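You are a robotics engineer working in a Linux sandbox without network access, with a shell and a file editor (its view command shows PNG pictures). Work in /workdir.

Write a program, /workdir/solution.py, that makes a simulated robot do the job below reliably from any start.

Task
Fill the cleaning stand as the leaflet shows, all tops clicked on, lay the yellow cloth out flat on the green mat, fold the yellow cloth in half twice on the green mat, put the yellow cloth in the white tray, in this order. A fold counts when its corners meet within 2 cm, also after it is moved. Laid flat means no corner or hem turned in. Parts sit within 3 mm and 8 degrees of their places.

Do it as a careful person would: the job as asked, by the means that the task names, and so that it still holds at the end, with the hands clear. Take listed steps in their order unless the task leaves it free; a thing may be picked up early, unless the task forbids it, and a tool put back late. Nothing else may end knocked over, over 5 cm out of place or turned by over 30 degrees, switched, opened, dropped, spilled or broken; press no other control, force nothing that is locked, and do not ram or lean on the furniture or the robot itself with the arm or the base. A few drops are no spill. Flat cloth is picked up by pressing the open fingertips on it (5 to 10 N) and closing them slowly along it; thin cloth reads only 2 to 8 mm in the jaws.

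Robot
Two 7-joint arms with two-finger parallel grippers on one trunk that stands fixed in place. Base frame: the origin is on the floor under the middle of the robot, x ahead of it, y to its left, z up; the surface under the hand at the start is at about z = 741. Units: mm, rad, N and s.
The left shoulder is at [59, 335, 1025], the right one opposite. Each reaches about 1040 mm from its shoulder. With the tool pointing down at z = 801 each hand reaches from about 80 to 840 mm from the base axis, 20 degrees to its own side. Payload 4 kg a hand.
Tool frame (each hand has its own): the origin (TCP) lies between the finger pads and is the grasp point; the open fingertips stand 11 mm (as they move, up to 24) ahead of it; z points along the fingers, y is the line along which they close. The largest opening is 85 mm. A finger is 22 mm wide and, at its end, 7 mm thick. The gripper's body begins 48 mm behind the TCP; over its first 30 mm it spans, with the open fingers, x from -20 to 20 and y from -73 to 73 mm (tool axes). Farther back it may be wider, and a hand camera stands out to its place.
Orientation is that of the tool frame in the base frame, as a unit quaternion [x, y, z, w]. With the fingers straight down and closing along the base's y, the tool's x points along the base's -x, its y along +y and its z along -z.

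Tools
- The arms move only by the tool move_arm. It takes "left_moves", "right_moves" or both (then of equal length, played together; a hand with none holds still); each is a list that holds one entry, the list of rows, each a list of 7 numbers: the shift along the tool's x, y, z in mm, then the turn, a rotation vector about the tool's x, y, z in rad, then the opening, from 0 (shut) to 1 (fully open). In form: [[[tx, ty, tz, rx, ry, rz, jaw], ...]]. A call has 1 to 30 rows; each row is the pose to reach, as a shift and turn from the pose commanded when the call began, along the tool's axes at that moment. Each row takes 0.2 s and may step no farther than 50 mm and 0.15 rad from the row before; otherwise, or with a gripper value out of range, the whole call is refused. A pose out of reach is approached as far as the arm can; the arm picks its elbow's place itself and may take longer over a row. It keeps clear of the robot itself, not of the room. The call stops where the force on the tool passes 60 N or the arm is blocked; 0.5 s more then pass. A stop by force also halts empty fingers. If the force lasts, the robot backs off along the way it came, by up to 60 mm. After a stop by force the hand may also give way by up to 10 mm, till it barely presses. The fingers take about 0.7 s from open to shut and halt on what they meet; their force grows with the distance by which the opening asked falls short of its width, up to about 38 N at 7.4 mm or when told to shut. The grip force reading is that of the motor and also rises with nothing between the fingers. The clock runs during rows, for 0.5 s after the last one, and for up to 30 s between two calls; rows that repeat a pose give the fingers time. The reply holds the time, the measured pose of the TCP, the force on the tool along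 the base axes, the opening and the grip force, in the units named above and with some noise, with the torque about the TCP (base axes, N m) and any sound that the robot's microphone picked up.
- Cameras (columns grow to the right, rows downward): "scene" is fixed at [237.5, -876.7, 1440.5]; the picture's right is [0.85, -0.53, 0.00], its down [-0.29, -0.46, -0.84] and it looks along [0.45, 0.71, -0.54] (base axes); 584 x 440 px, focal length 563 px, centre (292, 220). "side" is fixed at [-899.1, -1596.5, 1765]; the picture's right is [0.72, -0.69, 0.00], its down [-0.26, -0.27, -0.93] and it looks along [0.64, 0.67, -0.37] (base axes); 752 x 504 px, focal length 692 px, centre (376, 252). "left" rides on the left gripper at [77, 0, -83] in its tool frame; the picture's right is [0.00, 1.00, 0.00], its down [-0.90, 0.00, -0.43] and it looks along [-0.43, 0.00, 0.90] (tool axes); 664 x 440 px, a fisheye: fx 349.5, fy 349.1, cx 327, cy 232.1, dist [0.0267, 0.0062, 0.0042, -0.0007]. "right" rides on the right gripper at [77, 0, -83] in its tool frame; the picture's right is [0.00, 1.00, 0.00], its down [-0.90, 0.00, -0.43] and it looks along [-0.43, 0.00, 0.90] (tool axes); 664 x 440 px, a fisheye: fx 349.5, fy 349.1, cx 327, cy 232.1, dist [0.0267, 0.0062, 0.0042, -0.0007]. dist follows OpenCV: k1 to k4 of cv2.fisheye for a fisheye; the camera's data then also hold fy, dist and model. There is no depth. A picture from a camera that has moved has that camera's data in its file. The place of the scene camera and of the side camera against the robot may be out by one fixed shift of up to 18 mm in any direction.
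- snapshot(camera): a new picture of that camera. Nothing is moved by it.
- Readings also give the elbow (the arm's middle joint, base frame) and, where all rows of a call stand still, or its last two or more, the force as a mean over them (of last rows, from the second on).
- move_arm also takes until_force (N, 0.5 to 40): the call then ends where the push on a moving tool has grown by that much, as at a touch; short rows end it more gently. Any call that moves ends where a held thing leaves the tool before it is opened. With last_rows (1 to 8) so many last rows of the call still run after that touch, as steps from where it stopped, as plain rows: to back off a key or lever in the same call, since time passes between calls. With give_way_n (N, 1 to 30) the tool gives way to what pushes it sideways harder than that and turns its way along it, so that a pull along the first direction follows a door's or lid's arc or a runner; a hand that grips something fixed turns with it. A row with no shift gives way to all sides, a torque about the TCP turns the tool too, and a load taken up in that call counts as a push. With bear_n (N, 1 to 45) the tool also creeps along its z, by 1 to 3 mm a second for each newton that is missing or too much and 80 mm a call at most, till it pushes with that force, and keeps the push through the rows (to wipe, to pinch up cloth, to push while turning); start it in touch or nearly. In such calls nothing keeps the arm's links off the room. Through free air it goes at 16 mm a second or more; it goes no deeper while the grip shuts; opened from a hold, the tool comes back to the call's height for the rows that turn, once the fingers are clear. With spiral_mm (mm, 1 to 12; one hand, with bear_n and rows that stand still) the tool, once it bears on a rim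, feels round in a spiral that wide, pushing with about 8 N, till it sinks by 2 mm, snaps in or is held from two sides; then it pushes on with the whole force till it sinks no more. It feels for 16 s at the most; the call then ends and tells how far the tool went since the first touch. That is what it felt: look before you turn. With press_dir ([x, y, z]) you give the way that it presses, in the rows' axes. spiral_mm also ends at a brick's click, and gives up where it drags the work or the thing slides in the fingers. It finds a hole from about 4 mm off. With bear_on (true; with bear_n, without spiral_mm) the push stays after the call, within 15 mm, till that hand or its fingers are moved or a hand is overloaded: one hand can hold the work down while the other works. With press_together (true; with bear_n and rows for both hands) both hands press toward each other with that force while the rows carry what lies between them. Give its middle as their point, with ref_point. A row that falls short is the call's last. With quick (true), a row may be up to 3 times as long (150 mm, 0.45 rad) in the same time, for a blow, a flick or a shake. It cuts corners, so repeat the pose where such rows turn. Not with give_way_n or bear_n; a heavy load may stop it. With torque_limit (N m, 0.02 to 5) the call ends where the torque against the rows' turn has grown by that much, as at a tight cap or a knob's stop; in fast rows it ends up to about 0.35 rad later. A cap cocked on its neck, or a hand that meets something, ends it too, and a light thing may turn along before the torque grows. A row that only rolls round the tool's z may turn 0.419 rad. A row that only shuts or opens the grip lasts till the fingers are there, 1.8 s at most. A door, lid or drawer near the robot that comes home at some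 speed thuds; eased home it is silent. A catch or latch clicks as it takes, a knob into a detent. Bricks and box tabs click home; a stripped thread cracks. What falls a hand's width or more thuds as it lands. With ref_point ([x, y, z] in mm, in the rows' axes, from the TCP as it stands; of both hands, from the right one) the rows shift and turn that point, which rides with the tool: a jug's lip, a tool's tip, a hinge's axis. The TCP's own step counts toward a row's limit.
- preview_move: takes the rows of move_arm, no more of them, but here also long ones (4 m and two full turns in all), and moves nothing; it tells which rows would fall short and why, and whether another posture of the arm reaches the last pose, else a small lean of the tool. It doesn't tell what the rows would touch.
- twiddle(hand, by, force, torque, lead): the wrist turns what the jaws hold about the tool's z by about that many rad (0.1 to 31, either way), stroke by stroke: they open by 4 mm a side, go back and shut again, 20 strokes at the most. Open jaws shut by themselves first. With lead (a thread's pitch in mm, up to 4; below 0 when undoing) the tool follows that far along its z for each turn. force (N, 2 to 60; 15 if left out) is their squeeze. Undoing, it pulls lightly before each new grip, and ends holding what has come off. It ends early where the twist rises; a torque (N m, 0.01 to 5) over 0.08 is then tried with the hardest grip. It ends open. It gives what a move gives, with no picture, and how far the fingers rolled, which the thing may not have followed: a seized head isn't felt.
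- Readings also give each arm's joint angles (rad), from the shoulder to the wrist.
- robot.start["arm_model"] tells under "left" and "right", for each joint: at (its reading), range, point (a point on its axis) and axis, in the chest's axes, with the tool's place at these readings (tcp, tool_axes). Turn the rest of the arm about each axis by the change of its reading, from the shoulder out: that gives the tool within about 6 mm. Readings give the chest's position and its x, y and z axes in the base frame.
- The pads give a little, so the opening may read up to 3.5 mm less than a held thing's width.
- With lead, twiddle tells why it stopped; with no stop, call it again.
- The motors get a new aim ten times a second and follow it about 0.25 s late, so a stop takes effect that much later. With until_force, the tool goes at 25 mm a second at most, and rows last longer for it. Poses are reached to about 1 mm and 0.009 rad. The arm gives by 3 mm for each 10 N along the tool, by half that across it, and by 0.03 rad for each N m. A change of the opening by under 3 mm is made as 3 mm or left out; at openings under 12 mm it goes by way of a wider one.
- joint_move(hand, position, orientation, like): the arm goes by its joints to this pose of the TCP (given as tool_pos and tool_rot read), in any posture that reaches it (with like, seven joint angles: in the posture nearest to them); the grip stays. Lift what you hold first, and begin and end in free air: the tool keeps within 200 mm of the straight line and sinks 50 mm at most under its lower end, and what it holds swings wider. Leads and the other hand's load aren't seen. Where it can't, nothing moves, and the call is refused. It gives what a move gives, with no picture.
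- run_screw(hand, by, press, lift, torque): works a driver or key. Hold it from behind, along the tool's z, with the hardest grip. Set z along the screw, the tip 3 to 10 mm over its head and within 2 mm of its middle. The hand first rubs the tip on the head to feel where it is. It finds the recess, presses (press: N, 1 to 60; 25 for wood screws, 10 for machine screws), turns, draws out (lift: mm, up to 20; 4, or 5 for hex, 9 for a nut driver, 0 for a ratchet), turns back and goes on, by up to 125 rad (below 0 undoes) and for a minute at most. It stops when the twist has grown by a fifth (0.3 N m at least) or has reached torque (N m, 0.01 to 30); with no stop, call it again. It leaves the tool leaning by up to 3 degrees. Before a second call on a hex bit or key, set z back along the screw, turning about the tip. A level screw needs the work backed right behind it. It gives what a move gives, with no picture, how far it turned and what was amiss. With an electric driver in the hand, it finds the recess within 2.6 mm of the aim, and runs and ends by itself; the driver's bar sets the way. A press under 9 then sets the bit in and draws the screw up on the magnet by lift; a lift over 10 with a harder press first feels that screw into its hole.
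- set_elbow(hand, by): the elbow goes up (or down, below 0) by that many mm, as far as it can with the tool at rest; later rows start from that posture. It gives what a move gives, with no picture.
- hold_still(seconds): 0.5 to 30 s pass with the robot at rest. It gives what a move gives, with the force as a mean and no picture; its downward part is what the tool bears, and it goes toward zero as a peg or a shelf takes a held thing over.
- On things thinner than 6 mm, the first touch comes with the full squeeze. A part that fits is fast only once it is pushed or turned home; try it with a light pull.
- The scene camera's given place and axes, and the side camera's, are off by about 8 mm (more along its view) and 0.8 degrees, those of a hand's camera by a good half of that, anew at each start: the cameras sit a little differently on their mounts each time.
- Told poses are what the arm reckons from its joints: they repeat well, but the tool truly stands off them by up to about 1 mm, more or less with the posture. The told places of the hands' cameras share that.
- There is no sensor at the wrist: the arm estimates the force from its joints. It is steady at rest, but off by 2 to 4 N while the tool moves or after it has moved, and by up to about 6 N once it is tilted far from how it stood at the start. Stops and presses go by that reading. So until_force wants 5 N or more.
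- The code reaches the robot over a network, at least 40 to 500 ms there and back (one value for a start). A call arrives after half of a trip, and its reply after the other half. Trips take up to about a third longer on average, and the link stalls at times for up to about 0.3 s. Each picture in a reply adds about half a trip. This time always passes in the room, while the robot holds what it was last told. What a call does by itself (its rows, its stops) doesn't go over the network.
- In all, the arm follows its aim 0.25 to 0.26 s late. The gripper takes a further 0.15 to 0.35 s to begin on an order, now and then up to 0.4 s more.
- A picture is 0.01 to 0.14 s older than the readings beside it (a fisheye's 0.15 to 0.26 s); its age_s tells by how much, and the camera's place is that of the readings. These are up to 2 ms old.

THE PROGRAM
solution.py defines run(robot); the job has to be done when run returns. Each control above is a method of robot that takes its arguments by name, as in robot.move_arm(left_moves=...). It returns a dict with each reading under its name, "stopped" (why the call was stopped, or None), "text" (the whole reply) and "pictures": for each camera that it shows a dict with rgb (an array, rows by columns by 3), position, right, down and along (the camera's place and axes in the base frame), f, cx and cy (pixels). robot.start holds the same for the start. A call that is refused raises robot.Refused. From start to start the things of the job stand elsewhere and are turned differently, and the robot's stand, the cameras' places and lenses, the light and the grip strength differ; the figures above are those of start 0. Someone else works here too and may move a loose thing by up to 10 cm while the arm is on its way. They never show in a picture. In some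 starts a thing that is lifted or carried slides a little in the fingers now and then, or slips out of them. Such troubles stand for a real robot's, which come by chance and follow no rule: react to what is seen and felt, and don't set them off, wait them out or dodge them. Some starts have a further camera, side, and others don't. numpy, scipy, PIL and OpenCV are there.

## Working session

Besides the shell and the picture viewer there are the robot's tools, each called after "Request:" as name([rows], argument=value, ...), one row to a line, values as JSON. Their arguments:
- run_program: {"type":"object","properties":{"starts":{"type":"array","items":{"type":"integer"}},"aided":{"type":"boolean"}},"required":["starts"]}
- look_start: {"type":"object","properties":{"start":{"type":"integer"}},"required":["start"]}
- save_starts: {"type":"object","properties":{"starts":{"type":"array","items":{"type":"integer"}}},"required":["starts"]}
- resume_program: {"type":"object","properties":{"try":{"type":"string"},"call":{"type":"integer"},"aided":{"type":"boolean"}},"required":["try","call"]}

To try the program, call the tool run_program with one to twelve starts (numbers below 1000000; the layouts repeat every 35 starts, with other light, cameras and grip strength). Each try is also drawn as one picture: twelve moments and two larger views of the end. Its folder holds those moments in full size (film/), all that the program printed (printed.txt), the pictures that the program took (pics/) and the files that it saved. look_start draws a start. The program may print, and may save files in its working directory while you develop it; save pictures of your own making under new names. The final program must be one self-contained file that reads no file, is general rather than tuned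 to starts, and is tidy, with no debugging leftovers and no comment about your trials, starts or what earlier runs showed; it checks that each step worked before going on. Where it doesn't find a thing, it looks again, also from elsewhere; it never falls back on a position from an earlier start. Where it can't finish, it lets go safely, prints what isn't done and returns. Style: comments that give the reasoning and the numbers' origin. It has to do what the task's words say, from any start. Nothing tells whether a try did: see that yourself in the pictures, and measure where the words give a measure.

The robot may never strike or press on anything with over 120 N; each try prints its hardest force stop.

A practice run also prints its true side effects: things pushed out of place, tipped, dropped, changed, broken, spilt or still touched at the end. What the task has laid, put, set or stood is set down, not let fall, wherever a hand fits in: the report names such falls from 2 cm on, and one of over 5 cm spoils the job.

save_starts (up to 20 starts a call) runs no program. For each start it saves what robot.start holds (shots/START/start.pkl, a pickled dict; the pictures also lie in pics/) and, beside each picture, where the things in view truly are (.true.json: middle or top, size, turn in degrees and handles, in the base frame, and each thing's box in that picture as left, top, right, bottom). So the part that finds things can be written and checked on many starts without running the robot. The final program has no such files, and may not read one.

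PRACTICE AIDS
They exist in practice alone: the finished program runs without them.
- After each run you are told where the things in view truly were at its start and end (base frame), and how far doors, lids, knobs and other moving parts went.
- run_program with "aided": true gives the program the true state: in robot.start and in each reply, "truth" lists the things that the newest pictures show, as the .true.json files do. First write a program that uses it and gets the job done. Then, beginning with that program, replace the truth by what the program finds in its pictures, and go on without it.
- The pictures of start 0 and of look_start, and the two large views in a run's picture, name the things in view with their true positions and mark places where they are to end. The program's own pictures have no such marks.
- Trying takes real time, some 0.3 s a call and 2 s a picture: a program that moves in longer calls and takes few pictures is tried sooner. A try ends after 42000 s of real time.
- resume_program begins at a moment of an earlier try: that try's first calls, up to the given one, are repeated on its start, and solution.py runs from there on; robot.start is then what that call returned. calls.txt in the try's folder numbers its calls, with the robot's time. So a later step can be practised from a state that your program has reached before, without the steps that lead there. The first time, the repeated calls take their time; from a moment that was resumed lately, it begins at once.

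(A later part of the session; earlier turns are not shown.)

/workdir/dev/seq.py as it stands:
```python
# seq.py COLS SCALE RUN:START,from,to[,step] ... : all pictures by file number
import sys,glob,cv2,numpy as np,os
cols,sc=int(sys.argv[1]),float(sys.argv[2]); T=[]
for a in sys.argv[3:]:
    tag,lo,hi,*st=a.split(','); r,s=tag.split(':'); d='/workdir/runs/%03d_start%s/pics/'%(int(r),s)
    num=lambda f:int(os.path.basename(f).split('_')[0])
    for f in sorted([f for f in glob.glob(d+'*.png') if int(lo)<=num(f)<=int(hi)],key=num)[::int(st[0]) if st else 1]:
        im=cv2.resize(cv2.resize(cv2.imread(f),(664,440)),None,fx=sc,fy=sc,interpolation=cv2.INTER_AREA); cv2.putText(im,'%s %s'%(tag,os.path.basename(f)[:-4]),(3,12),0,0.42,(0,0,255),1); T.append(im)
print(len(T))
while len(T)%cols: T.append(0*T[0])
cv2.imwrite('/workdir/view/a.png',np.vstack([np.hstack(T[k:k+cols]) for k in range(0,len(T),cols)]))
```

View /workdir/view/a.png

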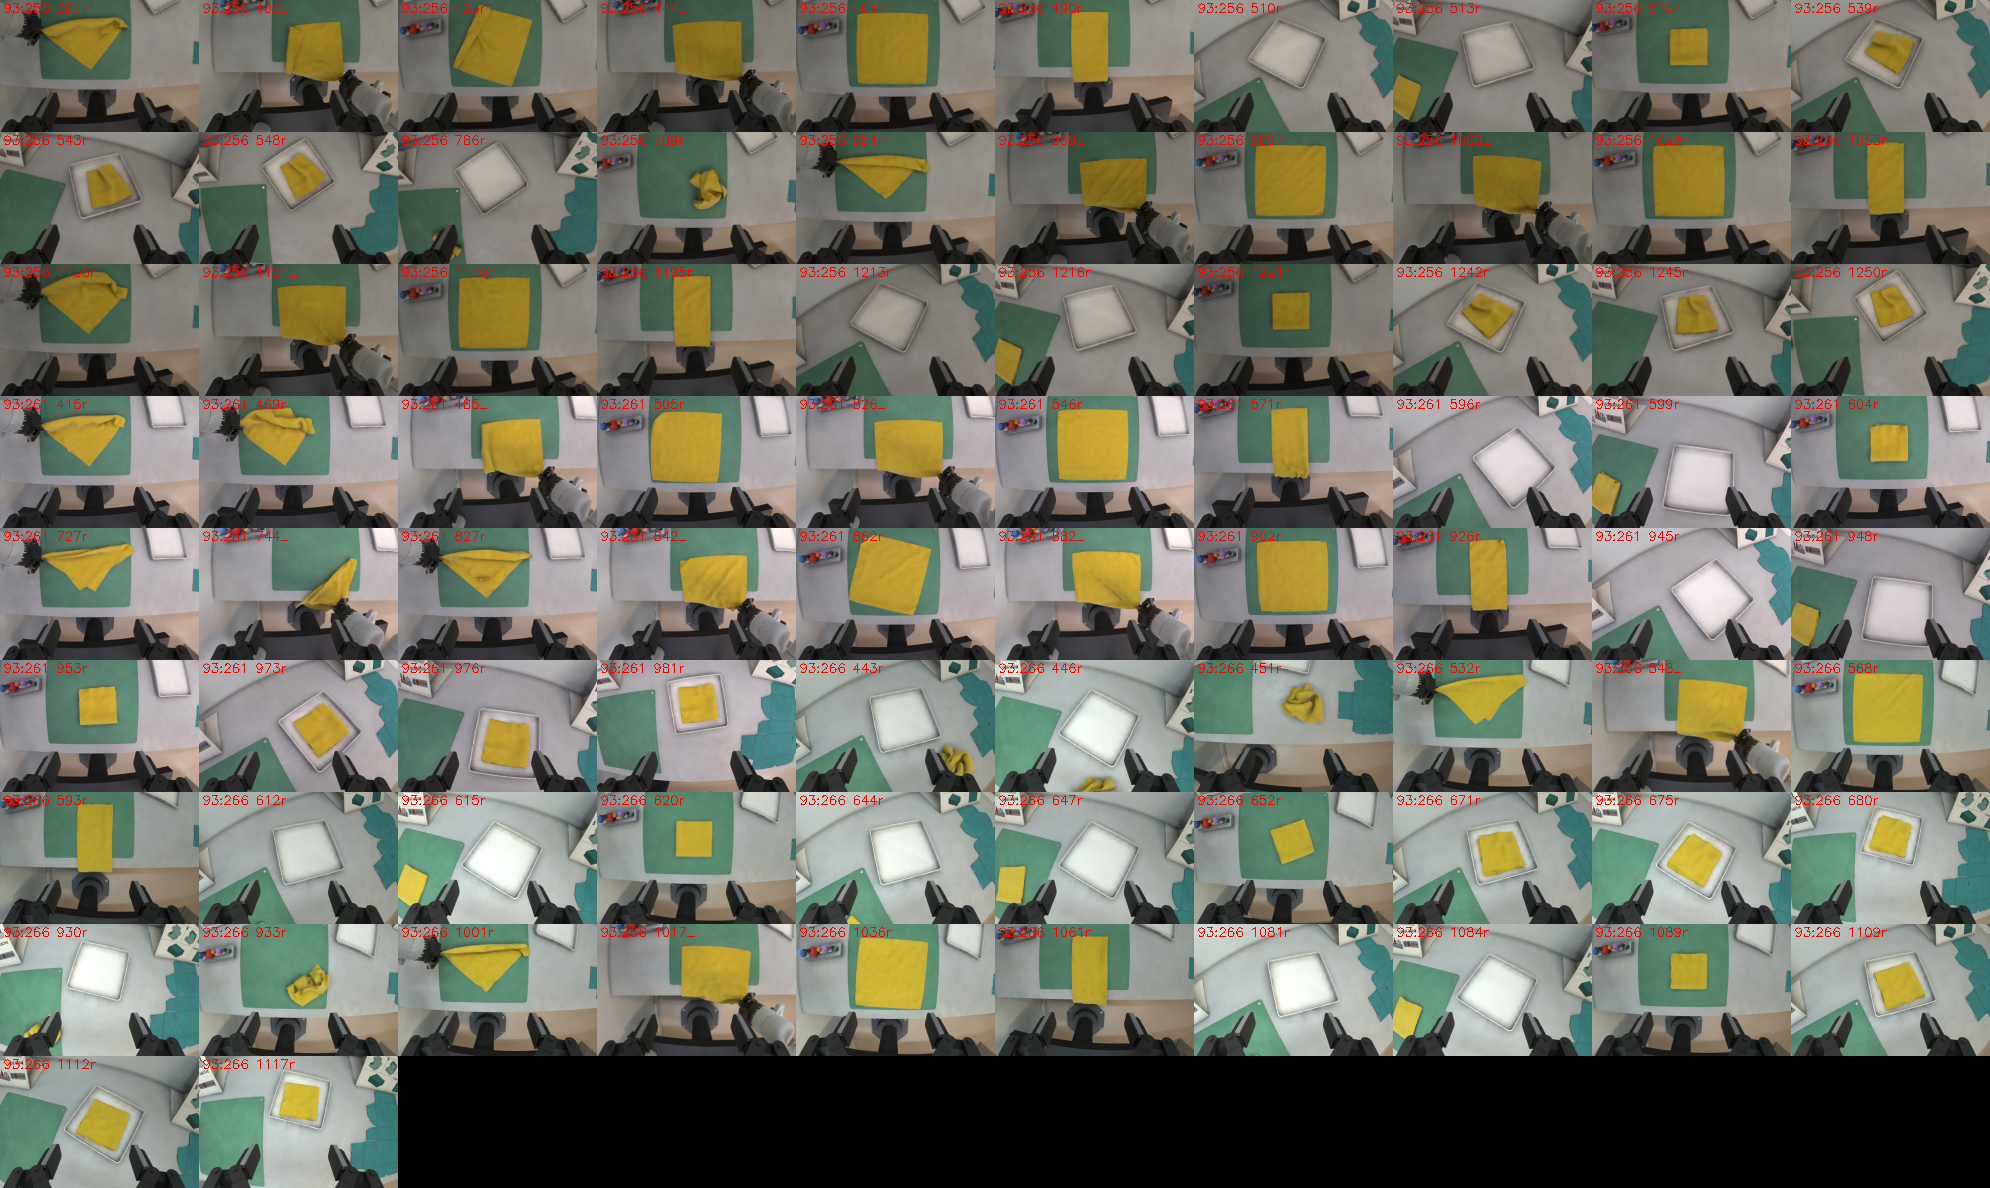

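```bash
cd /workdir && ls runs/093_start259/pics/*left.png | wc -l; python3 dev/seq.py 11 0.27 93:259,60,520
```

```text
89
77
```

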